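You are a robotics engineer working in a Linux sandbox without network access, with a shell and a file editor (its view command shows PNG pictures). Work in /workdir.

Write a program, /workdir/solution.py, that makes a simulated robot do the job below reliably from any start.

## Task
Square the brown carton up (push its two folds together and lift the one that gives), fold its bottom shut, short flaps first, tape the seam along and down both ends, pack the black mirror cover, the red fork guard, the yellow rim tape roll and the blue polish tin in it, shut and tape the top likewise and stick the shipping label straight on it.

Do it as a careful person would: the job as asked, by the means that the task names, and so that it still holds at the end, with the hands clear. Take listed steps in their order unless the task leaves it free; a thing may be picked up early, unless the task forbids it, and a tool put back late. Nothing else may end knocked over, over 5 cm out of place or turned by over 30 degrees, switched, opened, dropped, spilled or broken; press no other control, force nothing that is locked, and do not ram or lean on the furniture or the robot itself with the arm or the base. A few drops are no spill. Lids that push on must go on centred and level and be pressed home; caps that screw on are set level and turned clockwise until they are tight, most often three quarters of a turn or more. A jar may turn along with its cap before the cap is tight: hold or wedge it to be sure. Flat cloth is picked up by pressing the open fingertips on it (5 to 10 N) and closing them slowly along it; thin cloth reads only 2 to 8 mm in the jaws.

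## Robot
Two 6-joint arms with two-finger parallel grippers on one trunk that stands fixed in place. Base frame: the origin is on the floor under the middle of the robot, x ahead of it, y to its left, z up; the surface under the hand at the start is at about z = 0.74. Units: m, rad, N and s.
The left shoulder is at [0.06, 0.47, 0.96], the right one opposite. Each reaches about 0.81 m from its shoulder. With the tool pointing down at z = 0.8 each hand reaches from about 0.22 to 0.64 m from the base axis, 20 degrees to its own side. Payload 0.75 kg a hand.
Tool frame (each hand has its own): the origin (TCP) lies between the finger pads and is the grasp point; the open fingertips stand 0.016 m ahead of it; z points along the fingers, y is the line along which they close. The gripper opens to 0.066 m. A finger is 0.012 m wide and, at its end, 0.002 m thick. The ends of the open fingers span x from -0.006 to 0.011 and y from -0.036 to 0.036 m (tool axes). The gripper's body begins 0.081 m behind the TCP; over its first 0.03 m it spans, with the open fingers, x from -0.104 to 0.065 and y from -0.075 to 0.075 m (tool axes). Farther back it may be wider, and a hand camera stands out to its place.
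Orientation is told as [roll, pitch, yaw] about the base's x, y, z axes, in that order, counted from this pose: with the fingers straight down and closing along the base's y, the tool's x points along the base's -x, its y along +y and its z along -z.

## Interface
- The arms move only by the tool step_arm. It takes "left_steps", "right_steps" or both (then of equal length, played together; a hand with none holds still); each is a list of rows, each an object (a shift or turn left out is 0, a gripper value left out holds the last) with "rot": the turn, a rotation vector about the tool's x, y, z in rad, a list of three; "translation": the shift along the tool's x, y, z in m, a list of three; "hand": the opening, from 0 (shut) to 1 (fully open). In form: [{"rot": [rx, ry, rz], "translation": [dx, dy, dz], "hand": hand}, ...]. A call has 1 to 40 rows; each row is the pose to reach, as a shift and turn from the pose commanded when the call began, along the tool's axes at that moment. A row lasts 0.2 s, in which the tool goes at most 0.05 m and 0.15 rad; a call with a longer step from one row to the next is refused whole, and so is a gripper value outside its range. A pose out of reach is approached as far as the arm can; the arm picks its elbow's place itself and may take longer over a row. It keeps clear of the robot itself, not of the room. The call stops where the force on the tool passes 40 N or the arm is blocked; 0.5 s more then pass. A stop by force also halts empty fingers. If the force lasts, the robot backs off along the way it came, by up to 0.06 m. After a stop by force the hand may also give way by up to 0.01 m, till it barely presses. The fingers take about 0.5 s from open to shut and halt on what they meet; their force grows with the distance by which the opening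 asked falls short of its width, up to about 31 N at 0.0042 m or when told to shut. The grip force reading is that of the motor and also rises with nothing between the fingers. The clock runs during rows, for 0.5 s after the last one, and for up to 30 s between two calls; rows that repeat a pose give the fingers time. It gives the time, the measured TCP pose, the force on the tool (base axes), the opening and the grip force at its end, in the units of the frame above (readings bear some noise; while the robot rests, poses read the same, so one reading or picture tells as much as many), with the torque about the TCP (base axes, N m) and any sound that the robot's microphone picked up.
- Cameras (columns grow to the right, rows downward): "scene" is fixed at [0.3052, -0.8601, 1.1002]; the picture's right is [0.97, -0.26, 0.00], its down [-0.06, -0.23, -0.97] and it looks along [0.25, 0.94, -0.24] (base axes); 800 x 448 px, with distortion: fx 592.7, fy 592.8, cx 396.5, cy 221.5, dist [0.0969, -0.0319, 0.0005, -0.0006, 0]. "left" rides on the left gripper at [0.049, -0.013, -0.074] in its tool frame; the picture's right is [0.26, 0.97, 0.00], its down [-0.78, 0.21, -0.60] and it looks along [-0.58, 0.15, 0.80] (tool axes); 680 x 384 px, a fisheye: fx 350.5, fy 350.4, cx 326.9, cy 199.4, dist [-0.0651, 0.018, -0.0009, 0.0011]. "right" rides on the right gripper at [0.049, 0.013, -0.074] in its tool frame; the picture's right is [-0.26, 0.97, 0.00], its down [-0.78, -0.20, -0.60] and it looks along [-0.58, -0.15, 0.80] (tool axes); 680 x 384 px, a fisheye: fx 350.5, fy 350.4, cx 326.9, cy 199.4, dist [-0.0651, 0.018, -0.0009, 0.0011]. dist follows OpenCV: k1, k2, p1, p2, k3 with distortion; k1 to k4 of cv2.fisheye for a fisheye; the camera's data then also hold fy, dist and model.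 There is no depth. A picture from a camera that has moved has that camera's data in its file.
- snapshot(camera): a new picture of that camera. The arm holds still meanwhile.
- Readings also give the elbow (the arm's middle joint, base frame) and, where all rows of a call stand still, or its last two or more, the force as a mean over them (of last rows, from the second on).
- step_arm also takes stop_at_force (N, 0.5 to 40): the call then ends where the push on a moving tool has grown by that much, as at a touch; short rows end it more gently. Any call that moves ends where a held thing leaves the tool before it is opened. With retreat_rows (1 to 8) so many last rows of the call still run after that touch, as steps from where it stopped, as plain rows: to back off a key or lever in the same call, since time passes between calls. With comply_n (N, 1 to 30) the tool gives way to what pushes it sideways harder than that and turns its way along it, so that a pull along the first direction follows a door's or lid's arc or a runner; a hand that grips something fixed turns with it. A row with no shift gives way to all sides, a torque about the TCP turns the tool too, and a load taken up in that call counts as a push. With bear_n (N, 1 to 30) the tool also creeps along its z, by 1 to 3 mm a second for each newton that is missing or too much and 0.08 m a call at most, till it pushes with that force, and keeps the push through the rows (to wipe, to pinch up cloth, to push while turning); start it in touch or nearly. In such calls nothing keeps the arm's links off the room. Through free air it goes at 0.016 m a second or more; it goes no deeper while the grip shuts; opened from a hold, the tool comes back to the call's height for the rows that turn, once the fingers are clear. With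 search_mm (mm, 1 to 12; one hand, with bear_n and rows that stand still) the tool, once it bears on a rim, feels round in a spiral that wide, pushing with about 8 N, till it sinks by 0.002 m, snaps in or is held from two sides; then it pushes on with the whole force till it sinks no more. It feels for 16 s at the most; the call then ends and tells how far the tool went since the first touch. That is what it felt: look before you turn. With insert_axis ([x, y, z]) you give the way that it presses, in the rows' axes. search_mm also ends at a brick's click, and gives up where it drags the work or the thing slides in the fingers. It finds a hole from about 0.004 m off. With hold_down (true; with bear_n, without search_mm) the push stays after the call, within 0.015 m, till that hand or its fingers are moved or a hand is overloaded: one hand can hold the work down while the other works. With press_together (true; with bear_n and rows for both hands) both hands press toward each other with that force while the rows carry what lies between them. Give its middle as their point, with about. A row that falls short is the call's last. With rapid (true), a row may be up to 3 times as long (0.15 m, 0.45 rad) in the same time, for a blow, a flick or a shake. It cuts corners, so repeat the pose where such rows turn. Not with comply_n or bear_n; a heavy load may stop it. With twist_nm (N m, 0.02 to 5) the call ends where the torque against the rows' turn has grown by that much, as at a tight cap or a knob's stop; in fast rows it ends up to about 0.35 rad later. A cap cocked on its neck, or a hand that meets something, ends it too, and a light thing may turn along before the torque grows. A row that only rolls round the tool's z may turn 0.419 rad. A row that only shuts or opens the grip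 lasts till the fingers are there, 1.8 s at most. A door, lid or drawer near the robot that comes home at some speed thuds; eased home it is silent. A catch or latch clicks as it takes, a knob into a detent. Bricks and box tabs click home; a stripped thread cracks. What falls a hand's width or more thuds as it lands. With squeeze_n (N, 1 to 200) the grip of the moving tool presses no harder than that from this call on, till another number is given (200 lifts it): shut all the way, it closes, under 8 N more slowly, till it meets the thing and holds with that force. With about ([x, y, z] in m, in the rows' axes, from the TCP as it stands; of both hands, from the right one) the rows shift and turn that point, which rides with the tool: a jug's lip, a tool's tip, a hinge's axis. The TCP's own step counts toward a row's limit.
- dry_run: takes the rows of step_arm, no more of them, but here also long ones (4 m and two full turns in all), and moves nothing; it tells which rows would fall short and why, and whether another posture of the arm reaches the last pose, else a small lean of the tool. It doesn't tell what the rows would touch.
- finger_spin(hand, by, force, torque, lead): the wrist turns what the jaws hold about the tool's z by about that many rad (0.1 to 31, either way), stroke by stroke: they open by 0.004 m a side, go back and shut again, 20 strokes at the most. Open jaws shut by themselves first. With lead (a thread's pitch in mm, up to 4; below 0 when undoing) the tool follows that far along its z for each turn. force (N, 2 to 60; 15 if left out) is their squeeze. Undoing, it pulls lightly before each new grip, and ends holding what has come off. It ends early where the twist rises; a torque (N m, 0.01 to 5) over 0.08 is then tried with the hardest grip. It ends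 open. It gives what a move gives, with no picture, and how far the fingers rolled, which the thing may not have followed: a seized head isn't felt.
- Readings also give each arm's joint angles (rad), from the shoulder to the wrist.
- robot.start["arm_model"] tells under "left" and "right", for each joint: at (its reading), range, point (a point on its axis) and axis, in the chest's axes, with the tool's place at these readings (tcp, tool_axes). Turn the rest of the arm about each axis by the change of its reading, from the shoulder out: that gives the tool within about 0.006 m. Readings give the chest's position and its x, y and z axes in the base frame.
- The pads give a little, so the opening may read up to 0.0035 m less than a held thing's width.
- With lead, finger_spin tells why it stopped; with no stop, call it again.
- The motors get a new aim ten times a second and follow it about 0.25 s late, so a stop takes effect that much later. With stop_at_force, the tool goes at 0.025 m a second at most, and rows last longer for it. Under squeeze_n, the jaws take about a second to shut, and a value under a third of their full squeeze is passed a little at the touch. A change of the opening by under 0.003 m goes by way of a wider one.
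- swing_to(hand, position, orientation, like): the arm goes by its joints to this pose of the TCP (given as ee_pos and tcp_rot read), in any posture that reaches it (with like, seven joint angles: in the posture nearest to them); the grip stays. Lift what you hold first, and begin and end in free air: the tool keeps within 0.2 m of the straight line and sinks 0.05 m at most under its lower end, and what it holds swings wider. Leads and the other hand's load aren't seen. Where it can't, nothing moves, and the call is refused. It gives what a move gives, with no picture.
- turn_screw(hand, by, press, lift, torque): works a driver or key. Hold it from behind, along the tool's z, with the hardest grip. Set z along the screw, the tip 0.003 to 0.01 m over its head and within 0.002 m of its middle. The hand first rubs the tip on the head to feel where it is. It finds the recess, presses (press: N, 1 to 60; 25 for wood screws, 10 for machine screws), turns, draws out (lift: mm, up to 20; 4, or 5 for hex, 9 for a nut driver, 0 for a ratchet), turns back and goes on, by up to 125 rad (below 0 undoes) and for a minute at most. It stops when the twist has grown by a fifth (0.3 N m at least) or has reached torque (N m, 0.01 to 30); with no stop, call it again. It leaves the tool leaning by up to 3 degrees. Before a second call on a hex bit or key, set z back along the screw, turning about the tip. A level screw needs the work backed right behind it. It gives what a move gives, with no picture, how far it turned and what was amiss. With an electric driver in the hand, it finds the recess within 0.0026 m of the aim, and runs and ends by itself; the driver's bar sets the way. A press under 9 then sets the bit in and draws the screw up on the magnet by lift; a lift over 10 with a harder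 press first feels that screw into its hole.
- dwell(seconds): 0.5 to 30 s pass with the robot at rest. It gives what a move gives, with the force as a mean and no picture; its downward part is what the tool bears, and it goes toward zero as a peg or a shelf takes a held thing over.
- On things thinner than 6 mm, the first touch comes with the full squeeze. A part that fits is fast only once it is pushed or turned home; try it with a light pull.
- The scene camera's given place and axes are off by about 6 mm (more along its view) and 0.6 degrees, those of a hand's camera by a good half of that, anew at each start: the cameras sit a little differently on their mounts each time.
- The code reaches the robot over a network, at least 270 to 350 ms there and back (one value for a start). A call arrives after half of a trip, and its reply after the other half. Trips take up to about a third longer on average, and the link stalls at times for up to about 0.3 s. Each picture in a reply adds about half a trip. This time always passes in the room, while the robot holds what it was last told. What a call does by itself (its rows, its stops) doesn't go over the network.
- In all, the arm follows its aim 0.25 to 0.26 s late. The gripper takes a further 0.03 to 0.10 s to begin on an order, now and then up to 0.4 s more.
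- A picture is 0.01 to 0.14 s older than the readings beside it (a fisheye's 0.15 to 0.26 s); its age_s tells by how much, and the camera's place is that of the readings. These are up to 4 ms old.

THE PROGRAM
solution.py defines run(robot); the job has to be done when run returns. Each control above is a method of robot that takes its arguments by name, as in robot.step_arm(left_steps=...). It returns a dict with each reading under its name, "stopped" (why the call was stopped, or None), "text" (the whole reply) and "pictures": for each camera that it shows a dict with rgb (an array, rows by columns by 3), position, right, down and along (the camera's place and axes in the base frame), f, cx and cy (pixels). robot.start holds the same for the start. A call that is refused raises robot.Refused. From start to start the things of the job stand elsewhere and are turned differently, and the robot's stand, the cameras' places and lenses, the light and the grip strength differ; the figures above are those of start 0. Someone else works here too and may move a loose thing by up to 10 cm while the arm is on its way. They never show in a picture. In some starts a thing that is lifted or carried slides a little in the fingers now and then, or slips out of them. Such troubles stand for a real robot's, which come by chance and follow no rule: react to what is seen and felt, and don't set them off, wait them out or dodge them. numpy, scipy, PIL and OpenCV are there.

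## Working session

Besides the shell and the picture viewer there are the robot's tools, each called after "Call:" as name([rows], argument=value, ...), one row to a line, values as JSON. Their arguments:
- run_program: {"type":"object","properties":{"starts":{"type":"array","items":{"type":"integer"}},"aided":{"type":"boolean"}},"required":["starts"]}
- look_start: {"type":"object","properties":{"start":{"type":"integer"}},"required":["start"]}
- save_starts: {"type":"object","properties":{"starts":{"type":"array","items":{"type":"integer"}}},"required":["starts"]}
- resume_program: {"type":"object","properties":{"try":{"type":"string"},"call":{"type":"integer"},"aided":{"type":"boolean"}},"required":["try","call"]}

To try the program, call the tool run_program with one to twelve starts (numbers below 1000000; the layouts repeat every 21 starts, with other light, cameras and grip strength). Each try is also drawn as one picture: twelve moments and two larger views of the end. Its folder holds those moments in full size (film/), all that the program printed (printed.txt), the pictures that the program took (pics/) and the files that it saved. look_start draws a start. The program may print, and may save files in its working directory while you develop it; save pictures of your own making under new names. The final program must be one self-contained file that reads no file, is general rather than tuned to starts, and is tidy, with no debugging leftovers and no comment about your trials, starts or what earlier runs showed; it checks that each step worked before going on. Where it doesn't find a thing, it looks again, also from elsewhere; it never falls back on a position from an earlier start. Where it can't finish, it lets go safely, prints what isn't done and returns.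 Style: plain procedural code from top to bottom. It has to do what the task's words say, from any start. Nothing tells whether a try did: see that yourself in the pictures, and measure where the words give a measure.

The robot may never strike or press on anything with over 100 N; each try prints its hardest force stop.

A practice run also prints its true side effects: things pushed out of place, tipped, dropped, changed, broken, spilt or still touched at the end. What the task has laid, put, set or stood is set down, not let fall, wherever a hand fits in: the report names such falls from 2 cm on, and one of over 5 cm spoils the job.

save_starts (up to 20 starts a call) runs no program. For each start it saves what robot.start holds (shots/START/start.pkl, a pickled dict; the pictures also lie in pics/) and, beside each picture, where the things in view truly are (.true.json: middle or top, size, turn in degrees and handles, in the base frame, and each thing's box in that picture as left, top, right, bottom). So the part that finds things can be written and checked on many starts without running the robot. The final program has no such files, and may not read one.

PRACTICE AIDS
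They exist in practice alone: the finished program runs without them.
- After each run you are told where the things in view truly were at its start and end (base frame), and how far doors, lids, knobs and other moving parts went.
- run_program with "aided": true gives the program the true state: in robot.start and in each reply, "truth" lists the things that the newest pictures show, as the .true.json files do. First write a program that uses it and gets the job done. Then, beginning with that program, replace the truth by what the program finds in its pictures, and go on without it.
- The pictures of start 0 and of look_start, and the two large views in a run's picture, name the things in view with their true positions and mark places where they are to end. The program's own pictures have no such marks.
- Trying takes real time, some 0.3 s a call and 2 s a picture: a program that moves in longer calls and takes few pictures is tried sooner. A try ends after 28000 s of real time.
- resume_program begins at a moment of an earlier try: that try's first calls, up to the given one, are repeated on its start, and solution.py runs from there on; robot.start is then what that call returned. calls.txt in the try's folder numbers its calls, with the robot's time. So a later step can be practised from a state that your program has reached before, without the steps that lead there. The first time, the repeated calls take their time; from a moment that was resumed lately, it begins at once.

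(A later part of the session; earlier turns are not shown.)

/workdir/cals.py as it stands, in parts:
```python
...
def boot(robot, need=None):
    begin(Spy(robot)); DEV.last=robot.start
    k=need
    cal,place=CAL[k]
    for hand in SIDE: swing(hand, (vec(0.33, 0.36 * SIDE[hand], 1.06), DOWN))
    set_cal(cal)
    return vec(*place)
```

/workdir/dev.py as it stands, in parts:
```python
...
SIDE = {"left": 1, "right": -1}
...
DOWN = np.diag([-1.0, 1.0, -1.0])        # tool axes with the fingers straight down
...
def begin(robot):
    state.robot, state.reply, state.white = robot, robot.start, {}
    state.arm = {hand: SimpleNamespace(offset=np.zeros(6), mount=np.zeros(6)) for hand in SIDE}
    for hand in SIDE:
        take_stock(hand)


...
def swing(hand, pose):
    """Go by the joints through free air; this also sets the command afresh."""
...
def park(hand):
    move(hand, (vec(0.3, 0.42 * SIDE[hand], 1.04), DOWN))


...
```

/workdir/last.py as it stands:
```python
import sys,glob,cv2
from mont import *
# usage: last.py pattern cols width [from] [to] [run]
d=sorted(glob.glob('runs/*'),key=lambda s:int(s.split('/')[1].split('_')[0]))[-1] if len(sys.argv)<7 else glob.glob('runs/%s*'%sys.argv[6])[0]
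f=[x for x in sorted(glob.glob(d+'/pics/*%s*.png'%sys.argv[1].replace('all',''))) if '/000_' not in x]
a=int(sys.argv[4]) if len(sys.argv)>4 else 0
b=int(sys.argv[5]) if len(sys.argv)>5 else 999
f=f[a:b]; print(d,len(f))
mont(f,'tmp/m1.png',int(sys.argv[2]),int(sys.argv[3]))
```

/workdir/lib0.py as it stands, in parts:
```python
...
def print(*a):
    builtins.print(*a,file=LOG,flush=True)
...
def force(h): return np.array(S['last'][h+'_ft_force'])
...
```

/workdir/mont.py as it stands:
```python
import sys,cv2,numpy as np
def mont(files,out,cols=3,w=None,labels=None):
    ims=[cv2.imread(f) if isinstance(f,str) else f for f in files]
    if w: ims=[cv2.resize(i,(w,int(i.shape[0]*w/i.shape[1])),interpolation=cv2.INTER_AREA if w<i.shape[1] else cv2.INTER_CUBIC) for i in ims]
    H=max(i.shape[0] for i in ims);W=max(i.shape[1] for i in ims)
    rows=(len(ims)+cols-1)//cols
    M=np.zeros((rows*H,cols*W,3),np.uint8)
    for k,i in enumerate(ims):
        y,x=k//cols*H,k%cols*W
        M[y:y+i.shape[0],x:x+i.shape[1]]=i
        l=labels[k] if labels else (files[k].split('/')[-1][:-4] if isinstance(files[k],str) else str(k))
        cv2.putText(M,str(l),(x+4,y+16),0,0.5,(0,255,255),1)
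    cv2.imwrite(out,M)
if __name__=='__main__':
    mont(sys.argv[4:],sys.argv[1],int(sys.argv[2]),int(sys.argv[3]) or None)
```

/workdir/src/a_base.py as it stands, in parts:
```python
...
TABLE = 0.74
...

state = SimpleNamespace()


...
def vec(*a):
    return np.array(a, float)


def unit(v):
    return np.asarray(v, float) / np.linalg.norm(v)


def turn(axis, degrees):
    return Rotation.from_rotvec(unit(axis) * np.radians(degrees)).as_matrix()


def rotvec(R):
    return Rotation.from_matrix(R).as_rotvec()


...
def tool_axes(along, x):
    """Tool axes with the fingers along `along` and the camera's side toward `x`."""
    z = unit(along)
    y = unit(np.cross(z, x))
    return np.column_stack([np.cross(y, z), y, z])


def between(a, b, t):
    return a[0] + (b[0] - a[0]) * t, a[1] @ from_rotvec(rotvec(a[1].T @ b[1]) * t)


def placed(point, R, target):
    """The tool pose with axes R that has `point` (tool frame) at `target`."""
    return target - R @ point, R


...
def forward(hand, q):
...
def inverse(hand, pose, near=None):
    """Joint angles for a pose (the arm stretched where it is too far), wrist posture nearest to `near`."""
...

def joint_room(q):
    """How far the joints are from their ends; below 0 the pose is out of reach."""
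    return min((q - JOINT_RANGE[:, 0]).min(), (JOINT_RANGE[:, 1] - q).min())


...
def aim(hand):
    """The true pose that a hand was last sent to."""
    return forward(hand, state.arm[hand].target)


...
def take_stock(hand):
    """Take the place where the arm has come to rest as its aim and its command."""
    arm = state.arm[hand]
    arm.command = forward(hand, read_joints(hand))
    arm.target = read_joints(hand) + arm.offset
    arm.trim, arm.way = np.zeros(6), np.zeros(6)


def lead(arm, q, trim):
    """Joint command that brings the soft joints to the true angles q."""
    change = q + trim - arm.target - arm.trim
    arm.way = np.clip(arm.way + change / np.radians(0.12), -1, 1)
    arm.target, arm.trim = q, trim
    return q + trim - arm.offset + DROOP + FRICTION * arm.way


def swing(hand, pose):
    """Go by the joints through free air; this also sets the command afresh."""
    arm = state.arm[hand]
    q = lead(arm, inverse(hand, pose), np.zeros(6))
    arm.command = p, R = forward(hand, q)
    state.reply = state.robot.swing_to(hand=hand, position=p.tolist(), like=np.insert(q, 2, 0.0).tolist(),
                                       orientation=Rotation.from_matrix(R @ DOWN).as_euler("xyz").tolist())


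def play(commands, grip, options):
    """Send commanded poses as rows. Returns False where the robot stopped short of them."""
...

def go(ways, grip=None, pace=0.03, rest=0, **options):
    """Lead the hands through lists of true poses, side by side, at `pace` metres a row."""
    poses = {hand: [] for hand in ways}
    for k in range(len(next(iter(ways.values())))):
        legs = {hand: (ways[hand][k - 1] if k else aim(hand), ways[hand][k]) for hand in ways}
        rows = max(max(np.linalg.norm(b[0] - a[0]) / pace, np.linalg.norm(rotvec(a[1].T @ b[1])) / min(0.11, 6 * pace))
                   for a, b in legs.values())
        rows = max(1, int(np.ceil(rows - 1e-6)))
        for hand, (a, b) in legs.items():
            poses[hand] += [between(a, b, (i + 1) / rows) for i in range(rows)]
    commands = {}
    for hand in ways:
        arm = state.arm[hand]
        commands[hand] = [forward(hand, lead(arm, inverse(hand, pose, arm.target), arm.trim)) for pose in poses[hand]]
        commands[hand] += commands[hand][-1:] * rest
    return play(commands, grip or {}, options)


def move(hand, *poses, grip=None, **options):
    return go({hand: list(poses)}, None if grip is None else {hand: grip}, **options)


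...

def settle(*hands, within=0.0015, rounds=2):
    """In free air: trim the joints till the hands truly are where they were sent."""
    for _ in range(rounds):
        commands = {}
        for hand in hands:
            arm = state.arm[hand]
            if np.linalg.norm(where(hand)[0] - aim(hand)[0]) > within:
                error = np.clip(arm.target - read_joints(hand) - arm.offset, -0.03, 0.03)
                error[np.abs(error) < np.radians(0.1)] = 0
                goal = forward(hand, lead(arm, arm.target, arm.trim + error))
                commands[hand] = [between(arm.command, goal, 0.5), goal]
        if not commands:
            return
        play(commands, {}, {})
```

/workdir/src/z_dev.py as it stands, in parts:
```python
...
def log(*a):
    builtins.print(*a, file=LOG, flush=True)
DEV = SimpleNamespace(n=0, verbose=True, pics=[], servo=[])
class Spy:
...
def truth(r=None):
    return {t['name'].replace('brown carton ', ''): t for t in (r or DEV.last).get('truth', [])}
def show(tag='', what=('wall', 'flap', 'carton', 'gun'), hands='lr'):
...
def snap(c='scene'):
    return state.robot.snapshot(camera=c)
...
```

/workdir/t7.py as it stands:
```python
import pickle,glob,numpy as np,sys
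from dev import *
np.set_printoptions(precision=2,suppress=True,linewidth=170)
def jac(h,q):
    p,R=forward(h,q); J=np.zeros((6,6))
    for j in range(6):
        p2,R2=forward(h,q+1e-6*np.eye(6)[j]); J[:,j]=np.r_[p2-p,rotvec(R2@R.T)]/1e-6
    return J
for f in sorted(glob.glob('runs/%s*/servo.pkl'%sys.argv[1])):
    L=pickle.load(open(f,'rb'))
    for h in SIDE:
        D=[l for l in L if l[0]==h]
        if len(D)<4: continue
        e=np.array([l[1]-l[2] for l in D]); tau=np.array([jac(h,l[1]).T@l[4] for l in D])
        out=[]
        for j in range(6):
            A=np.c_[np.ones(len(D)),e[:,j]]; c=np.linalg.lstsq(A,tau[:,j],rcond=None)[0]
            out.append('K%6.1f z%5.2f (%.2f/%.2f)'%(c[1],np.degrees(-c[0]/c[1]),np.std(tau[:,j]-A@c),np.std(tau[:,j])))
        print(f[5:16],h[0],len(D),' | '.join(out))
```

```bash
cd /workdir && python3 - <<'E'
s=open('src/a_base.py').read()
s=s.replace("state = SimpleNamespace()\n","STIFFNESS = np.array([65.0, 200.0, 170.0, 40.0, 60.0, 15.0])      # N m per rad\n\nstate = SimpleNamespace()\n",1)
s=s.replace('''def joint_room(q):''','''def strain(hand, q, force):
    """How far the command must lead each joint for the tool to push with this force."""
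    p = forward(hand, q)[0]
    return np.array([(forward(hand, q + 1e-5 * e)[0] - p) @ force / 1e-5 for e in np.eye(6)]) / STIFFNESS


def joint_room(q):''')
s=s.replace("arm.trim, arm.way = np.zeros(6), np.zeros(6)","arm.trim, arm.way, arm.push = np.zeros(6), np.zeros(6), np.zeros(3)")
s=s.replace('''    q = lead(arm, inverse(hand, pose), np.zeros(6))
''','''    q, arm.push = lead(arm, inverse(hand, pose), np.zeros(6)), np.zeros(3)
''')
a=s.index('def go(ways'); b=s.index('def move(hand')
s=s[:a]+'''def go(ways, grip=None, pace=0.03, rest=0, **options):
    """Lead the hands side by side through lists of true poses, at `pace` metres a row.

    A pose may have a third member, the force with which the tool is to push there."""
    ways = {hand: [(*aim(hand), state.arm[hand].push)] + [(*pose, np.zeros(3))[:3] for pose in way] for hand, way in ways.items()}
    commands = {hand: [] for hand in ways}
    for k in range(1, len(next(iter(ways.values())))):
        legs = {hand: way[k - 1:k + 1] for hand, way in ways.items()}
        rows = max(max((np.linalg.norm(b[0] - a[0]) + 0.002 * np.linalg.norm(b[2] - a[2])) / pace,
                       np.linalg.norm(rotvec(a[1].T @ b[1])) / min(0.11, 6 * pace)) for a, b in legs.values())
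        for t in np.linspace(0, 1, max(1, int(np.ceil(rows - 1e-6))) + 1)[1:]:
            for hand, (a, b) in legs.items():
                arm = state.arm[hand]
                q, arm.push = inverse(hand, between(a, b, t), arm.target), a[2] + (b[2] - a[2]) * t
                commands[hand].append(forward(hand, lead(arm, q, strain(hand, q, arm.push))))
    return play({hand: poses + poses[-1:] * rest for hand, poses in commands.items()}, grip or {}, options)


'''+s[b:]
s=s[:s.index('def settle(')].rstrip()+'\n'
open('src/a_base.py','w').write(s)
E
cat > exp.py <<'E'
def run(robot):
    place=boot(robot,6)
    c=vec(place[0],place[1],TABLE); u=turn(Z,place[2])@X; n=turn(Z,-90)@u
    A=c+0.179*u; C=c-0.179*u
    def tl(s,el): return tool_axes(-s*u*np.cos(np.radians(el))-Z*np.sin(np.radians(el)), s*u+0*Z)
    tip=vec(-0.001,0,0.016)
    def L(p,el=72,F=0*Z): return (*placed(tip,tl(1,el),p),F)
    def R(p,el=72,F=0*Z): return (*placed(tip,tl(-1,el),p),F)
    go({'left':[L(A+0.01*u+0.12*Z)],'right':[R(C-0.01*u+0.12*Z)]},{'left':0.75,'right':0.75})
    go({'left':[L(A+0.01*u+0.02*Z)],'right':[R(C-0.01*u+0.02*Z)]},rest=1); show('hover')
    go({'left':[L(A+0.01*u+0.002*Z,F=-2*Z)],'right':[R(C-0.01*u+0.002*Z,F=-2*Z)]},pace=0.008); show('down')
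    go({'left':[L(A+0.002*Z,F=-8*u-Z)],'right':[R(C+0.002*Z,F=8*u-Z)]},pace=0.008); show('squeeze')
    go({'left':[L(A+0.002*Z,F=-20*u-Z)],'right':[R(C+0.002*Z,F=20*u)]},pace=0.008); snap(); show('squeeze')
    def cs(d): return np.cos(np.radians(d)),np.sin(np.radians(d))
    def st(t,phi=0,el=None,load=1):
        B=C+u*(0.15*max(cs(t)[0],0)+0.01*cs(t)[1])
        a=B+0.21*(cs(phi)[0]*u+cs(phi)[1]*Z); k=B+0.15*(-cs(t-phi)[0]*u+cs(t-phi)[1]*Z)
        F=unit(k-a)*min(20,2+3/cs(t)[1])*load
        return L(a+0.002*Z,el or np.interp(t,[20,90],[72,40]),F),R(k-0.004*Z*cs(t)[1],np.interp(t,[20,90],[72,60]),-F)
    def both(*ts):
        P=[st(*t) if isinstance(t,tuple) else st(t) for t in ts]
        go({'left':[p[0] for p in P],'right':[p[1] for p in P]},pace=0.012,rest=1); snap(); show('arc'+str(ts[-1]))
    both(5,10)
    both(15,20)
    both(30,40,50)
    both(60,70,80,90)
    both((80,0,40,0),(70,0,40,0),(60,0,40,0),(50,0,40,0))
    both((60,0,40),(70,0,40),(80,0,40),(90,0,40))
    both((100,6,33),(110,12,27),(120,16,25))
    both((110,12,27,0),(100,6,33,0),(90,0,40,0),(80,0,40,0),(70,0,40,0))
    state.robot.dwell(seconds=20); snap(); show('dwell')
E
./mk; cat > lg <<'E'
#!/bin/bash
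d=$(ls -d /workdir/runs/* | sort -t/ -k4 -n | tail -1); [ -n "$2" ] && d=$(ls -d /workdir/runs/$2*|tail -1); echo $d; cat $d/log.txt | sed 's/[A-Z][BT]F -\?0, //g; s/BW [0-9]*, //; s/LW [0-9]*, //' | cut -c1-${1:-200}; tail -15 $d/printed.txt
E
```

```text
(no output)
```

Call:
run_program(starts=[6], aided=true)

```text
start 6: the program ran to its end; ended at 63 s after 26 calls; force stops 0; side effects: carton right is still touched; carton right top is still touched; picture: runs/012_start6/film.png
truly, at the start (base frame, m): brown carton middle [0.447, 0.105, 0.742], turned -88.0 degrees; black mirror cover middle [0.383, 0.372, 0.755], turned 114.0 degrees; brown carton inside top [0.402, 0.103, 0.818], turned -88.0 degrees; red fork guard middle [0.524, 0.421, 0.753], turned 157.0 degrees; yellow rim tape roll middle [0.654, 0.414, 0.75], turned 48.0 degrees; blue polish tin middle [0.567, 0.31, 0.754], turned 28.0 degrees; shipping label middle [0.673, -0.23, 0.815], turned -87.0 degrees; brown carton back bottom flap middle [0.363, -0.048, 0.751], turned to 0.0 degrees (shut 90.0, open 0.0); brown carton right bottom flap middle [0.368, -0.078, 0.744], turned to -0.0 degrees (shut 90.0, open 0.0); brown carton front bottom flap middle [0.358, 0.102, 0.742], turned to 0.0 degrees (shut 90.0, open 0.0); brown carton back wall middle [0.452, -0.045, 0.751], turned to 178.0 degrees (shut 90.0, open 0.0); brown carton left bottom flap middle [0.361, 0.132, 0.748], turned to 0.0 degrees (shut 90.0, open 0.0); brown carton right wall middle [0.453, -0.075, 0.744], turned to 2.0 degrees (shut 90.0, open 0.0); brown carton left wall middle [0.446, 0.135, 0.748], turned to 2.0 degrees (shut 90.0, open 0.0); brown carton back top flap middle [0.541,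 -0.042, 0.751], turned to 0.0 degrees (shut 90.0, open 0.0); brown carton right top flap middle [0.538, -0.072, 0.744], turned to -0.0 degrees (shut 90.0, open 0.0)
truly, at the end (base frame, m): brown carton middle [0.444, 0.016, 0.782], turned -88.0 degrees; black mirror cover middle [0.383, 0.372, 0.755], turned 114.0 degrees; brown carton inside top [0.398, 0.044, 0.853], turned -88.0 degrees; red fork guard middle [0.524, 0.421, 0.753], turned 157.0 degrees; yellow rim tape roll middle [0.654, 0.414, 0.75], turned 48.0 degrees; shipping label middle [0.673, -0.23, 0.815], turned -87.0 degrees; brown carton right wall middle [0.45, -0.115, 0.891], turned to 40.2 degrees (shut 90.0, open 0.0); brown carton left wall middle [0.441, 0.081, 0.811], turned to 40.2 degrees (shut 90.0, open 0.0); brown carton right top flap middle [0.534, -0.112, 0.891], turned to -0.0 degrees (shut 90.0, open 0.0); brown carton right bottom flap middle [0.365, -0.119, 0.891], turned to 0.3 degrees (shut 90.0, open 0.0); brown carton left top flap middle [0.526, 0.085, 0.811], turned to 0.0 degrees (shut 90.0, open 0.0); brown carton back wall middle [0.447, -0.05, 0.92], turned to 139.8 degrees (shut 90.0, open 0.0); brown carton left bottom flap middle [0.356, 0.078, 0.811], turned to 0.0 degrees (shut 90.0, open 0.0); brown carton back top flap middle [0.536, -0.046, 0.92], turned to 0.0 degrees (shut 90.0, open 0.0); brown carton front top flap middle [0.533, 0.02, 0.782], turned to -0.0 degrees (shut 90.0, open 0.0); brown carton back bottom flap middle [0.358, -0.054, 0.92], turned to 0.0 degrees (shut 90.0, open 0.0)
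truly, parts that move: brown carton back bottom flap turns from 90 (shut) to 0 (open) degrees: 0 at the start, 0 to 0 on the way, 0 at the end; brown carton right bottom flap turns from 90 (shut) to 0 (open) degrees: -0 at the start, -0 to 0.3 on the way, 0.3 at the end; brown carton front bottom flap turns from 90 (shut) to 0 (open) degrees: 0 at the start, 0 to 0 on the way, 0 at the end; brown carton back wall turns from 90 (shut) to 0 (open) degrees: 178 at the start, 123.5 to 178 on the way, 139.8 at the end; brown carton left bottom flap turns from 90 (shut) to 0 (open) degrees: 0 at the start, 0 to 0 on the way, 0 at the end; brown carton right wall turns from 90 (shut) to 0 (open) degrees: 2 at the start, 2 to 56.5 on the way, 40.2 at the end; brown carton left wall turns from 90 (shut) to 0 (open) degrees: 2 at the start, 2 to 56.5 on the way, 40.2 at the end; brown carton back top flap turns from 90 (shut) to 0 (open) degrees: 0 at the start, 0 to 0 on the way, 0 at the end
```

```bash
cd /workdir && ./lg 260 ; python3 last.py scene 4 450; python3 t7.py 012
```

```text
/workdir/runs/012_start6
#4 hover L e[0 0 0] F[ 1 -1  1] w50 R e[-1 -1 -2] F[1 0 2] w50 | carton [0.447, 0.105, 0.742] y-88 t0, gun [0.45, -0.289, 0.769] y-4 t0, RW 2
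#5 down L e[-3  2  1] F[-6  5 14] w49 R e[-2 -2  1] F[-4 -4 11] w50 | carton [0.447, 0.105, 0.742] y-88 t0, gun [0.45, -0.289, 0.769] y-4 t0, RW 2
#6 squeeze L e[1 1 1] F[-6 13  4] w50 R e[ 1 -1  1] F[ -6 -16   8] w50 | carton [0.447, 0.103, 0.742] y-88 t0, gun [0.45, -0.289, 0.769] y-4 t0, RW 2
   !! #7 ['stops so far: 1', 'stopped in row 4 (right hand): the arm was blocked (hand on something outside); the commanded pose is now the measured one']
#8 squeeze L e[0 0 0] F[-3  2  1] w50 R e[0 0 0] F[-1  0 -1] w50 | carton [0.447, 0.103, 0.742] y-88 t0, gun [0.45, -0.289, 0.769] y-4 t0, RW 2
   !! #9 ['stops so far: 2', 'stopped in row 8 (right hand): the arm was blocked (hand on something outside); the commanded pose is now the measured one']
#10 arc10 L e[0 0 0] F[-2  0  0] w50 R e[0 0 0] F[0 0 1] w50 | carton [0.453, 0.103, 0.748] y-88 t2, gun [0.45, -0.289, 0.769] y-4 t0, RW 4
   !! #11 ['stops so far: 2']
#12 arc20 L e[9 0 8] F[-6 16 -1] w50 R e[5 0 2] F[  0 -14  -1] w50 | carton [0.455, 0.098, 0.745] y-88 t2, gun [0.45, -0.289, 0.769] y-4 t0, RW 23
   !! #13 ['stops so far: 2']
#14 arc50 L e[ 8 -1  9] F[-6 10  1] w50 R e[1 3 7] F[ 3 -4  2] w50 | carton [0.453, 0.056, 0.746] y-89 t2, RW 56
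   !! #15 ['stops so far: 2']
#16 arc90 L e[  3 -14  16] F[-4  4  2] w50 R e[-6  9 -1] F[ 5  2 -1] w50 | carton [0.452, -0.037, 0.814] y-89 t32, RW 46
   !! #17 ['stops so far: 2']
#18 arc(50, 0, 40, 0) L e[ 5 -4  7] F[ 4 -2 -4] w50 R e[4 1 6] F[-2 -3  1] w50 | carton [0.446, 0.054, 0.754] y-88 t7, RW 45
   !! #19 ['stops so far: 2']
#20 arc(90, 0, 40) L e[  3 -13  18] F[-4  5  2] w50 R e[-6 10 -1] F[ 6  3 -1] w50 | carton [0.445, -0.034, 0.798] y-88 t33, RW 46
   !! #21 ['stops so far: 2']
#22 arc(120, 16, 25) L e[ 1 -6  6] F[ 5  2 -6] w50 R e[3 3 8] F[-4 -8  6] w50 | carton [0.444, -0.019, 0.811] y-87 t41, RW 38
   !! #23 ['stops so far: 2']
#24 arc(70, 0, 40, 0) L e[ 5 -5  6] F[ 4 -3 -4] w50 R e[2 1 4] F[-5 -3  0] w50 | carton [0.444, 0.014, 0.782] y-88 t23, RW 40
   !! #25 ['stops so far: 2']
#26 dwell L e[ 5 -5  6] F[ 4 -3 -4] w50 R e[2 1 4] F[-5 -3  0] w50 | carton [0.444, 0.016, 0.782] y-88 t23, RW 40
runs/012_start6 10
012_start6/ l 11 K  58.8 z 0.15 (0.67/1.51) | K  89.0 z 0.02 (1.72/1.96) | K 164.7 z-0.00 (0.75/1.90) | K  58.1 z 0.00 (0.27/0.74) | K  64.0 z-0.43 (0.65/0.92) | K  22.5 z 0.19 (0.10/0.16)
012_start6/ r 11 K  72.3 z 0.00 (0.56/1.80) | K  99.8 z 0.78 (1.13/1.61) | K 175.2 z 0.50 (0.53/1.60) | K  50.4 z 0.05 (0.39/0.68) | K 126.7 z-0.30 (0.81/0.98) | K   6.0 z 0.35 (0.08/0.10)
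```

View /workdir/tmp/m1.png

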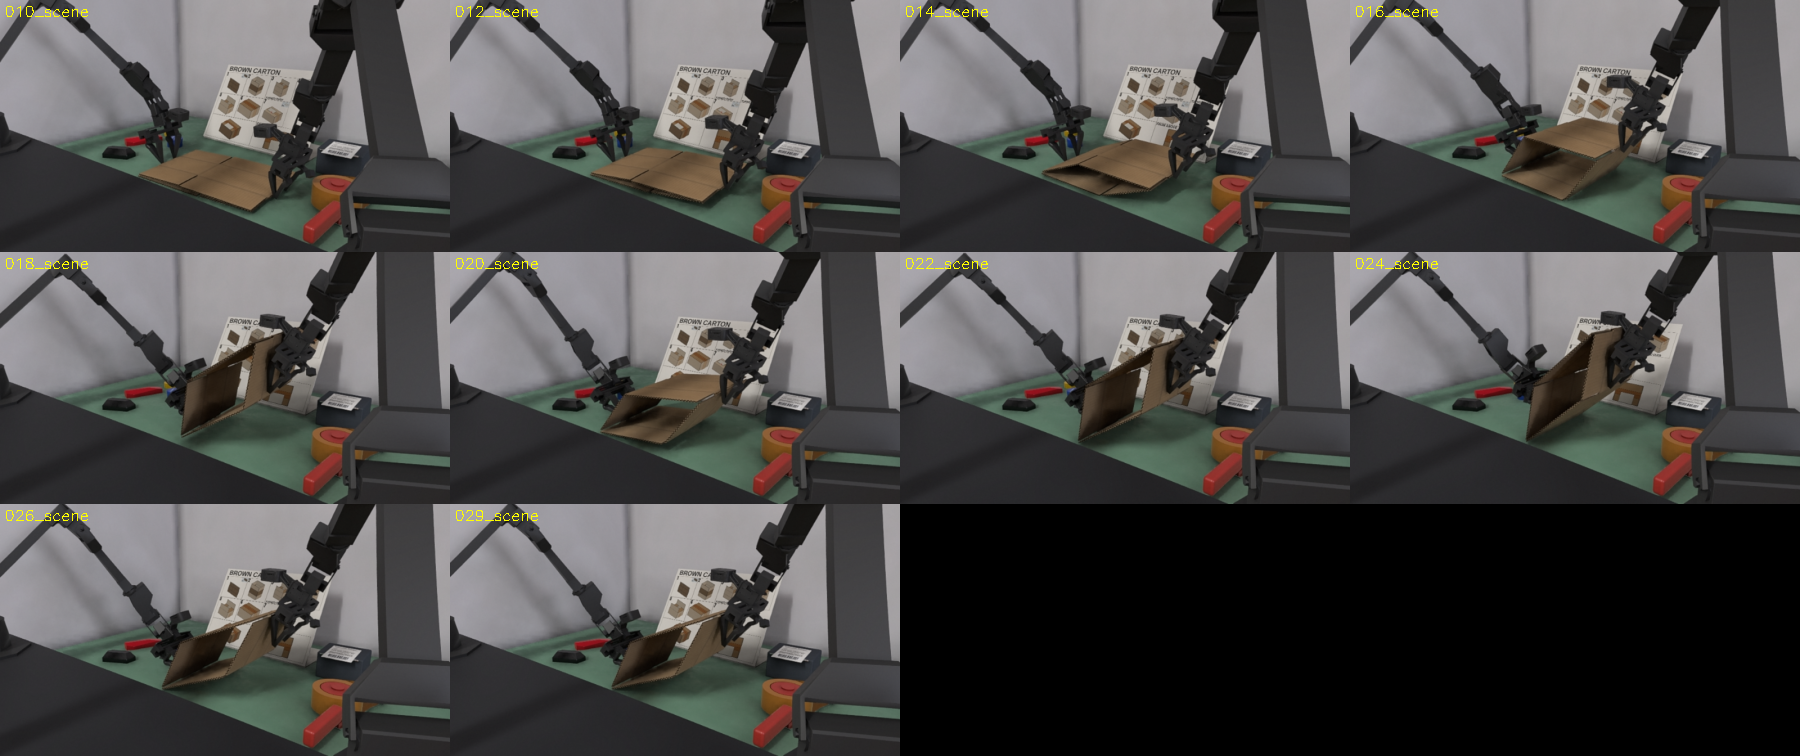

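```bash
cd /workdir && cat > exp.py <<'E'
def run(robot):
    begin(Spy(robot)); DEV.last=robot.start
    for hand in SIDE: swing(hand, (vec(0.33, 0.36 * SIDE[hand], 1.06), DOWN))
    rng=np.random.default_rng(1)
    def rp(h):
        s=SIDE[h]
        while True:
            p=vec(rng.uniform(.3,.55),s*rng.uniform(.13,.4),rng.uniform(.92,1.08))
            R=turn(X,-s*rng.uniform(0,70))@turn(Y,-rng.uniform(-5,35))@DOWN@turn(Z,rng.uniform(-90,90))
            q=inverse(h,(p,R))
            if joint_room(q)>0.1 and q[4]>0.3: return p,R
    for i in range(36):
        go({h:[rp(h)] for h in SIDE},rest=3)
    T=truth(robot.start); c=np.array(T['brown carton']['centre']); c=c+0.075*turn(Z,T['brown carton']['yaw'])@X
    for h,s in SIDE.items():
        park('left' if h=='right' else 'right')
        for el,ro in ((70,0),(50,0),(60,-90*s)):
            R=turn(X,-s*(90-el))@DOWN@turn(Z,ro); p=vec(c[0]-0.03,c[1]+0.05*s,0.752+0.016)
            move(h,(p+0.1*Z,R),grip=0); move(h,(p,R),pace=0.015)
            for F in ((0,0,-8),(0,0,-16),(0,0,-22),(4,0,-18),(-4,0,-18),(0,4,-18),(0,-4,-18),(0,0,-6)):
                move(h,(p,R,vec(*F)),rest=3); show(str(F),(),h[0])
            move(h,(p+0.1*Z,R))
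E
./mk
```

```text
(no output)
```

Call:
run_program(starts=[6,11], aided=true)

```text
start 6: the program crashed; ended at 250 s after 80 calls; force stops 0; side effects: carton back is still touched; picture: runs/013_start6/film.png
truly, at the start (base frame, m): brown carton middle [0.447, 0.105, 0.742], turned -88.0 degrees; black mirror cover middle [0.383, 0.372, 0.755], turned 114.0 degrees; brown carton inside top [0.402, 0.103, 0.818], turned -88.0 degrees; red fork guard middle [0.524, 0.421, 0.753], turned 157.0 degrees; yellow rim tape roll middle [0.654, 0.414, 0.75], turned 48.0 degrees; blue polish tin middle [0.567, 0.31, 0.754], turned 28.0 degrees; shipping label middle [0.673, -0.23, 0.815], turned -87.0 degrees; brown carton back bottom flap middle [0.363, -0.048, 0.751], turned to 0.0 degrees (shut 90.0, open 0.0); brown carton right bottom flap middle [0.368, -0.078, 0.744], turned to -0.0 degrees (shut 90.0, open 0.0); brown carton front bottom flap middle [0.358, 0.102, 0.742], turned to 0.0 degrees (shut 90.0, open 0.0); brown carton back wall middle [0.452, -0.045, 0.751], turned to 178.0 degrees (shut 90.0, open 0.0); brown carton left bottom flap middle [0.361, 0.132, 0.748], turned to 0.0 degrees (shut 90.0, open 0.0); brown carton right wall middle [0.453, -0.075, 0.744], turned to 2.0 degrees (shut 90.0, open 0.0); brown carton left wall middle [0.446, 0.135, 0.748], turned to 2.0 degrees (shut 90.0, open 0.0); brown carton back top flap middle [0.541, -0.042, 0.751], turned to 0.0 degrees (shut 90.0, open 0.0); brown carton right top flap middle [0.538, -0.072, 0.744], turned to -0.0 degrees (shut 90.0, open 0.0)
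truly, at the end (base frame, m): brown carton middle [0.449, 0.102, 0.745], turned -88.0 degrees; black mirror cover middle [0.383, 0.372, 0.755], turned 114.0 degrees; brown carton inside top [0.404, 0.098, 0.822], turned -88.0 degrees; red fork guard middle [0.524, 0.421, 0.753], turned 157.0 degrees; yellow rim tape roll middle [0.654, 0.414, 0.75], turned 48.0 degrees; blue polish tin middle [0.567, 0.31, 0.754], turned 28.0 degrees; shipping label middle [0.673, -0.23, 0.815], turned -87.0 degrees; brown carton back wall middle [0.454, -0.048, 0.749], turned to 178.0 degrees (shut 90.0, open 0.0); brown carton back bottom flap middle [0.365, -0.051, 0.749], turned to 0.0 degrees (shut 90.0, open 0.0); brown carton right wall middle [0.455, -0.078, 0.742], turned to 2.0 degrees (shut 90.0, open 0.0); brown carton right bottom flap middle [0.37, -0.081, 0.742], turned to 0.2 degrees (shut 90.0, open 0.0); brown carton front bottom flap middle [0.36, 0.099, 0.745], turned to 0.1 degrees (shut 90.0, open 0.0); brown carton back top flap middle [0.543, -0.045, 0.749], turned to 0.0 degrees (shut 90.0, open 0.0); brown carton right top flap middle [0.54, -0.075, 0.742], turned to -0.0 degrees (shut 90.0, open 0.0); brown carton left wall middle [0.448, 0.132, 0.753], turned to 2.0 degrees (shut 90.0, open 0.0); brown carton left bottom flap middle [0.363, 0.129, 0.753], turned to 0.0 degrees (shut 90.0, open 0.0)
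truly, parts that move: brown carton back bottom flap turns from 90 (shut) to 0 (open) degrees: 0 at the start, 0 to 0 on the way, 0 at the end; brown carton right bottom flap turns from 90 (shut) to 0 (open) degrees: -0 at the start, -0 to 0.2 on the way, 0.2 at the end; brown carton front bottom flap turns from 90 (shut) to 0 (open) degrees: 0 at the start, 0 to 0.1 on the way, 0.1 at the end; brown carton back wall turns from 90 (shut) to 0 (open) degrees: 178 at the start, 178 to 178 on the way, 178 at the end; brown carton left bottom flap turns from 90 (shut) to 0 (open) degrees: 0 at the start, 0 to 0 on the way, 0 at the end; brown carton right wall turns from 90 (shut) to 0 (open) degrees: 2 at the start, 2 to 2 on the way, 2 at the end; brown carton left wall turns from 90 (shut) to 0 (open) degrees: 2 at the start, 2 to 2 on the way, 2 at the end; brown carton back top flap turns from 90 (shut) to 0 (open) degrees: 0 at the start, 0 to 0 on the way, 0 at the end
Traceback (most recent call last):
  File "solution.py", line 567, in run
    move(h,(p,R,vec(*F)),rest=3); show(str(F),(),h[0])
    ~~~~^^^^^^^^^^^^^^^^^^^^^^^^
  File "solution.py", line 216, in move
    return go({hand: list(poses)}, None if grip is None else {hand: grip}, **options)
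  File "solution.py", line 212, in go
    return play({hand: poses + poses[-1:] * rest for hand, poses in commands.items()}, grip or {}, options)
  File "solution.py", line 531, in play
    r=_play(c,g,o)
  File "solution.py", line 189, in play
    state.reply = state.robot.step_arm(**steps, **options)
                  ~~~~~~~~~~~~~~~~~~~~^^^^^^^^^^^^^^^^^^^^
  File "solution.py", line 504, in call
    r = getattr(self.r, name)(**kw); DEV.n += 1; DEV.last = r
Refused: row 1 steps farther than a row can; nothing moved

start 11: the program crashed; ended at 253 s after 83 calls; force stops 0; side effects: carton back is still touched; picture: runs/013_start11/film.png
truly, at the start (base frame, m): brown carton middle [0.299, 0.18, 0.742], turned -89.0 degrees; black mirror cover middle [0.553, 0.352, 0.755], turned 3.0 degrees; brown carton inside top [0.254, 0.179, 0.818], turned -89.0 degrees; red fork guard middle [0.315, 0.454, 0.753], turned 25.0 degrees; yellow rim tape roll middle [0.622, 0.435, 0.75], turned -134.0 degrees; blue polish tin middle [0.534, 0.205, 0.754], turned -145.0 degrees; shipping label middle [0.588, -0.155, 0.815], turned -86.0 degrees; brown carton back wall middle [0.301, 0.03, 0.751], turned to 178.0 degrees (shut 90.0, open 0.0); brown carton back bottom flap middle [0.212, 0.029, 0.751], turned to 0.0 degrees (shut 90.0, open 0.0); brown carton back top flap middle [0.39, 0.031, 0.751], turned to 0.0 degrees (shut 90.0, open 0.0); brown carton front bottom flap middle [0.21, 0.179, 0.742], turned to 0.0 degrees (shut 90.0, open 0.0); brown carton left wall middle [0.299, 0.21, 0.748], turned to 2.0 degrees (shut 90.0, open 0.0); brown carton front top flap middle [0.388, 0.181, 0.742], turned to 0.0 degrees (shut 90.0, open 0.0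); brown carton left bottom flap middle [0.214, 0.209, 0.748], turned to 0.0 degrees (shut 90.0, open 0.0); brown carton left top flap middle [0.384, 0.211, 0.748], turned to 0.0 degrees (shut 90.0, open 0.0); red tape gun middle [0.376, -0.252, 0.769], turned 6.0 degrees
truly, at the end (base frame, m): brown carton middle [0.303, 0.176, 0.745], turned -89.0 degrees; black mirror cover middle [0.553, 0.352, 0.755], turned 3.0 degrees; brown carton inside top [0.259, 0.173, 0.822], turned -89.0 degrees; red fork guard middle [0.315, 0.454, 0.753], turned 25.0 degrees; yellow rim tape roll middle [0.622, 0.435, 0.75], turned -134.0 degrees; blue polish tin middle [0.534, 0.205, 0.754], turned -145.0 degrees; shipping label middle [0.588, -0.155, 0.815], turned -86.0 degrees; brown carton back wall middle [0.305, 0.026, 0.749], turned to 178.0 degrees (shut 90.0, open 0.0); brown carton back bottom flap middle [0.217, 0.024, 0.749], turned to 0.0 degrees (shut 90.0, open 0.0); brown carton back top flap middle [0.394, 0.027, 0.749], turned to 0.0 degrees (shut 90.0, open 0.0); brown carton front bottom flap middle [0.215, 0.175, 0.745], turned to 0.1 degrees (shut 90.0, open 0.0); brown carton left wall middle [0.303, 0.206, 0.753], turned to 2.0 degrees (shut 90.0, open 0.0); brown carton left bottom flap middle [0.218, 0.205, 0.753], turned to 0.0 degrees (shut 90.0, open 0.0); brown carton front top flap middle [0.392, 0.177, 0.745], turned to -0.0 degrees (shut 90.0, open 0.0); brown carton left top flap middle [0.388, 0.207, 0.753], turned to 0.0 degrees (shut 90.0, open 0.0); red tape gun middle [0.376, -0.252, 0.769], turned 6.0 degrees
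truly, parts that move: brown carton back wall turns from 90 (shut) to 0 (open) degrees: 178 at the start, 178 to 178 on the way, 178 at the end; brown carton back bottom flap turns from 90 (shut) to 0 (open) degrees: 0 at the start, 0 to 0 on the way, 0 at the end; brown carton back top flap turns from 90 (shut) to 0 (open) degrees: 0 at the start, 0 to 0 on the way, 0 at the end; brown carton front bottom flap turns from 90 (shut) to 0 (open) degrees: 0 at the start, 0 to 0.2 on the way, 0.1 at the end; brown carton left wall turns from 90 (shut) to 0 (open) degrees: 2 at the start, 2 to 2 on the way, 2 at the end; brown carton front top flap turns from 90 (shut) to 0 (open) degrees: 0 at the start, 0 to 0 on the way, -0 at the end; brown carton left bottom flap turns from 90 (shut) to 0 (open) degrees: 0 at the start, 0 to 0 on the way, 0 at the end; brown carton left top flap turns from 90 (shut) to 0 (open) degrees: 0 at the start, 0 to 0 on the way, 0 at the end
Traceback (most recent call last):
  File "solution.py", line 567, in run
    move(h,(p,R,vec(*F)),rest=3); show(str(F),(),h[0])
    ~~~~^^^^^^^^^^^^^^^^^^^^^^^^
  File "solution.py", line 216, in move
    return go({hand: list(poses)}, None if grip is None else {hand: grip}, **options)
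  File "solution.py", line 212, in go
    return play({hand: poses + poses[-1:] * rest for hand, poses in commands.items()}, grip or {}, options)
  File "solution.py", line 531, in play
    r=_play(c,g,o)
  File "solution.py", line 189, in play
    state.reply = state.robot.step_arm(**steps, **options)
                  ~~~~~~~~~~~~~~~~~~~~^^^^^^^^^^^^^^^^^^^^
  File "solution.py", line 504, in call
    r = getattr(self.r, name)(**kw); DEV.n += 1; DEV.last = r
Refused: row 1 steps farther than a row can; nothing moved
```

```bash
cd /workdir && ./lg 160 | head -40; python3 t7.py 013
```

```text
/workdir/runs/013_start6
#42 (0, 0, -8) L e[ 0 -2  2] F[ 0  0 17] w0 | 
#43 (0, 0, -16) L e[ 0 -1  2] F[ 2 -2 24] w0 | 
#44 (0, 0, -22) L e[ 0 -1  2] F[ 3 -2 33] w0 | 
#45 (4, 0, -18) L e[ 0 -1  2] F[-8  0 20] w0 | 
#46 (-4, 0, -18) L e[ 0 -2  2] F[ 7 -1 26] w0 | 
#47 (0, 4, -18) L e[ 0 -1  2] F[-2 -3 27] w0 | 
#48 (0, -4, -18) L e[ 0 -2  2] F[ 1  7 20] w0 | 
#49 (0, 0, -6) L e[ 0 -2  3] F[ 1 -1  5] w0 | 
#53 (0, 0, -8) L e[1 0 0] F[ 2 -2 14] w0 | 
#54 (0, 0, -16) L e[1 0 0] F[ 1 -3 23] w0 | 
#55 (0, 0, -22) L e[1 0 0] F[ 3 -4 30] w0 | 
#56 (4, 0, -18) L e[1 0 0] F[-6 -1 18] w0 | 
#57 (-4, 0, -18) L e[1 0 0] F[ 8 -2 23] w0 | 
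#58 (0, 4, -18) L e[1 0 0] F[-4 -2 25] w0 | 
#59 (0, -4, -18) L e[1 0 0] F[-1  6 19] w0 | 
#60 (0, 0, -6) L e[1 0 1] F[-2  2  5] w0 | 
#64 (0, 0, -8) L e[ 1 -1  2] F[ 1  2 16] w0 | 
#65 (0, 0, -16) L e[ 1 -1  2] F[ 2 -1 26] w0 | 
#66 (0, 0, -22) L e[ 1 -1  2] F[ 4 -1 31] w0 | 
#67 (4, 0, -18) L e[1 0 2] F[-6  1 21] w0 | 
#68 (-4, 0, -18) L e[ 0 -1  2] F[ 7 -2 28] w0 | 
#69 (0, 4, -18) L e[1 0 2] F[-2 -4 28] w0 | 
#70 (0, -4, -18) L e[ 0 -1  2] F[ 0  5 20] w0 | 
#71 (0, 0, -6) L e[1 0 3] F[-4  2  5] w0 | 
#76 (0, 0, -8) R e[-2  0 -2] F[-1 -2 15] w0 | 
#77 (0, 0, -16) R e[-2  0 -1] F[ 2  3 24] w0 | 
#78 (0, 0, -22) R e[-2  0 -1] F[ 2  3 29] w0 | 
#79 (4, 0, -18) R e[-2  0 -1] F[-7 -1 19] w0 | 
  File "solution.py", line 212, in go
    return play({hand: poses + poses[-1:] * rest for hand, poses in commands.items()}, grip or {}, options)
  File "solution.py", line 531, in play
    r=_play(c,g,o)
  File "solution.py", line 189, in play
    state.reply = state.robot.step_arm(**steps, **options)
                  ~~~~~~~~~~~~~~~~~~~~^^^^^^^^^^^^^^^^^^^^
  File "solution.py", line 504, in call
    r = getattr(self.r, name)(**kw); DEV.n += 1; DEV.last = r
013_start11 l 70 K  57.2 z-0.13 (0.42/0.70) | K 200.6 z 0.69 (1.16/3.79) | K 153.5 z 0.49 (1.08/2.55) | K  20.5 z-0.42 (0.34/0.41) | K  82.1 z-0.16 (0.67/1.10) | K   1.5 z-0.39 (0.05/0.05)
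013_start11 r 46 K  70.1 z-0.06 (0.51/0.86) | K 227.2 z 0.59 (2.00/4.60) | K 209.7 z 0.68 (1.14/3.17) | K  27.2 z-0.23 (0.27/0.33) | K  79.8 z-0.12 (0.84/1.09) | K   4.5 z-0.01 (0.05/0.06)
013_start6/ l 70 K  76.6 z-0.03 (0.53/1.06) | K 239.8 z 0.75 (1.66/6.05) | K 204.3 z 0.64 (0.93/3.79) | K  49.5 z-0.14 (0.36/0.80) | K  68.8 z-0.17 (0.79/0.93) | K   4.4 z-0.10 (0.05/0.06)
013_start6/ r 43 K  62.2 z-0.13 (0.40/0.57) | K 210.2 z 0.62 (1.89/3.82) | K 190.5 z 0.64 (0.74/2.46) | K  33.4 z-0.23 (0.31/0.42) | K  16.6 z-0.34 (0.79/0.80) | K   6.5 z 0.04 (0.05/0.06)
```

```bash
cd /workdir && cat > t8.py <<'E'
import pickle,glob,numpy as np,sys
from dev import *
np.set_printoptions(precision=2,suppress=True,linewidth=170)
def jac(h,q):
    p,R=forward(h,q); J=np.zeros((6,6))
    for j in range(6):
        p2,R2=forward(h,q+1e-6*np.eye(6)[j]); J[:,j]=np.r_[p2-p,rotvec(R2@R.T)]/1e-6
    return J
for f in sorted(glob.glob('runs/013*/servo.pkl')):
    L=pickle.load(open(f,'rb'))
    for h in SIDE:
        D=[l for l in L if l[0]==h]
        e=np.array([l[1]-l[2] for l in D]); J=np.array([jac(h,l[1]) for l in D]); tau=np.array([j.T@l[4] for j,l in zip(J,D)]); w=np.array([l[3] for l in D])
        g=J[:,2,:]; N=36
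        print(f[5:16],h)
        for j in range(6):
            A=np.c_[g[:N,j],-w[:N,j]] if j in(1,2,3,4) else np.c_[np.ones(N),-w[:N,j]]
            c=np.linalg.lstsq(A,np.degrees(e[:N,j]),rcond=None)[0]
            A1=np.c_[np.ones(N),-w[:N,j]]; c1=np.linalg.lstsq(A1,np.degrees(e[:N,j]),rcond=None)[0]
            B=np.c_[e[:,j],g[:,j],np.ones(len(D))]; k=np.linalg.lstsq(B,tau[:,j],rcond=None)[0]
            print('  j',j,'grav,fric',c,'%.2f'%np.std(np.degrees(e[:N,j])-A@c),' const',c1,'%.2f'%np.std(np.degrees(e[:N,j])-A1@c1),' K,g,1',k,'%.2f'%np.std(tau[:,j]-B@k))
E
python3 t8.py
```

```text
013_start11 left
  j 0 grav,fric [0.02 0.25] 0.15  const [0.02 0.25] 0.15  K,g,1 [57.23  0.    0.13] 0.42
  j 1 grav,fric [-1.85  0.43] 0.18  const [0.74 0.36] 0.24  K,g,1 [199.78  -1.82  -3.12] 1.16
  j 2 grav,fric [-1.52  0.39] 0.31  const [0.51 0.39] 0.31  K,g,1 [150.47  -1.09  -1.61] 1.08
  j 3 grav,fric [-2.33  0.06] 0.19  const [-0.2   0.12] 0.21  K,g,1 [19.09 -0.96  0.2 ] 0.33
  j 4 grav,fric [-2.05  0.09] 0.22  const [-0.04  0.1 ] 0.26  K,g,1 [78.5   2.24  0.19] 0.65
  j 5 grav,fric [0.08 0.22] 0.31  const [0.08 0.22] 0.31  K,g,1 [1.46 0.   0.01] 0.05
013_start11 right
  j 0 grav,fric [0.   0.26] 0.15  const [0.   0.26] 0.15  K,g,1 [70.14  0.    0.07] 0.51
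  j 1 grav,fric [-1.74  0.52] 0.19  const [0.71 0.49] 0.21  K,g,1 [206.81   8.54   1.43] 1.89
  j 2 grav,fric [-1.88  0.55] 0.20  const [0.64 0.52] 0.20  K,g,1 [208.79  -5.86  -4.43] 1.11
  j 3 grav,fric [-3.39  0.08] 0.22  const [-0.25  0.1 ] 0.27  K,g,1 [32.13  1.25  0.04] 0.27
  j 4 grav,fric [-1.1   0.06] 0.17  const [-0.01  0.07] 0.19  K,g,1 [79.63  3.52  0.24] 0.81
  j 5 grav,fric [0.04 0.3 ] 0.26  const [0.04 0.3 ] 0.26  K,g,1 [4.47 0.   0.  ] 0.05
013_start6/ left
  j 0 grav,fric [-0.03  0.33] 0.10  const [-0.03  0.33] 0.10  K,g,1 [76.58  0.    0.04] 0.53
  j 1 grav,fric [-1.72  0.41] 0.16  const [0.69 0.35] 0.19  K,g,1 [233.04   4.14  -1.28] 1.62
  j 2 grav,fric [-1.75  0.49] 0.18  const [0.58 0.49] 0.20  K,g,1 [205.13   0.78  -2.04] 0.93
  j 3 grav,fric [-2.44  0.18] 0.17  const [-0.21  0.24] 0.18  K,g,1 [52.08  2.43 -0.06] 0.35
  j 4 grav,fric [-1.07  0.12] 0.19  const [-0.02  0.12] 0.20  K,g,1 [68.7   1.97  0.2 ] 0.79
  j 5 grav,fric [-0.    0.33] 0.25  const [-0.    0.33] 0.25  K,g,1 [4.39 0.   0.01] 0.05
013_start6/ right
  j 0 grav,fric [0.02 0.22] 0.10  const [0.02 0.22] 0.10  K,g,1 [62.16  0.    0.14] 0.40
  j 1 grav,fric [-1.77  0.53] 0.13  const [0.71 0.49] 0.19  K,g,1 [190.49   8.82   1.61] 1.74
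  j 2 grav,fric [-1.77  0.47] 0.15  const [0.6  0.45] 0.15  K,g,1 [190.39  -1.49  -2.64] 0.73
  j 3 grav,fric [-2.47  0.12] 0.21  const [-0.19  0.13] 0.23  K,g,1 [36.27  1.37  0.05] 0.31
  j 4 grav,fric [-1.54  0.13] 0.17  const [0.02 0.15] 0.20  K,g,1 [28.09  2.71  0.16] 0.78
  j 5 grav,fric [-0.   0.3] 0.21  const [-0.   0.3] 0.21  K,g,1 [ 6.53  0.   -0.  ] 0.05
```

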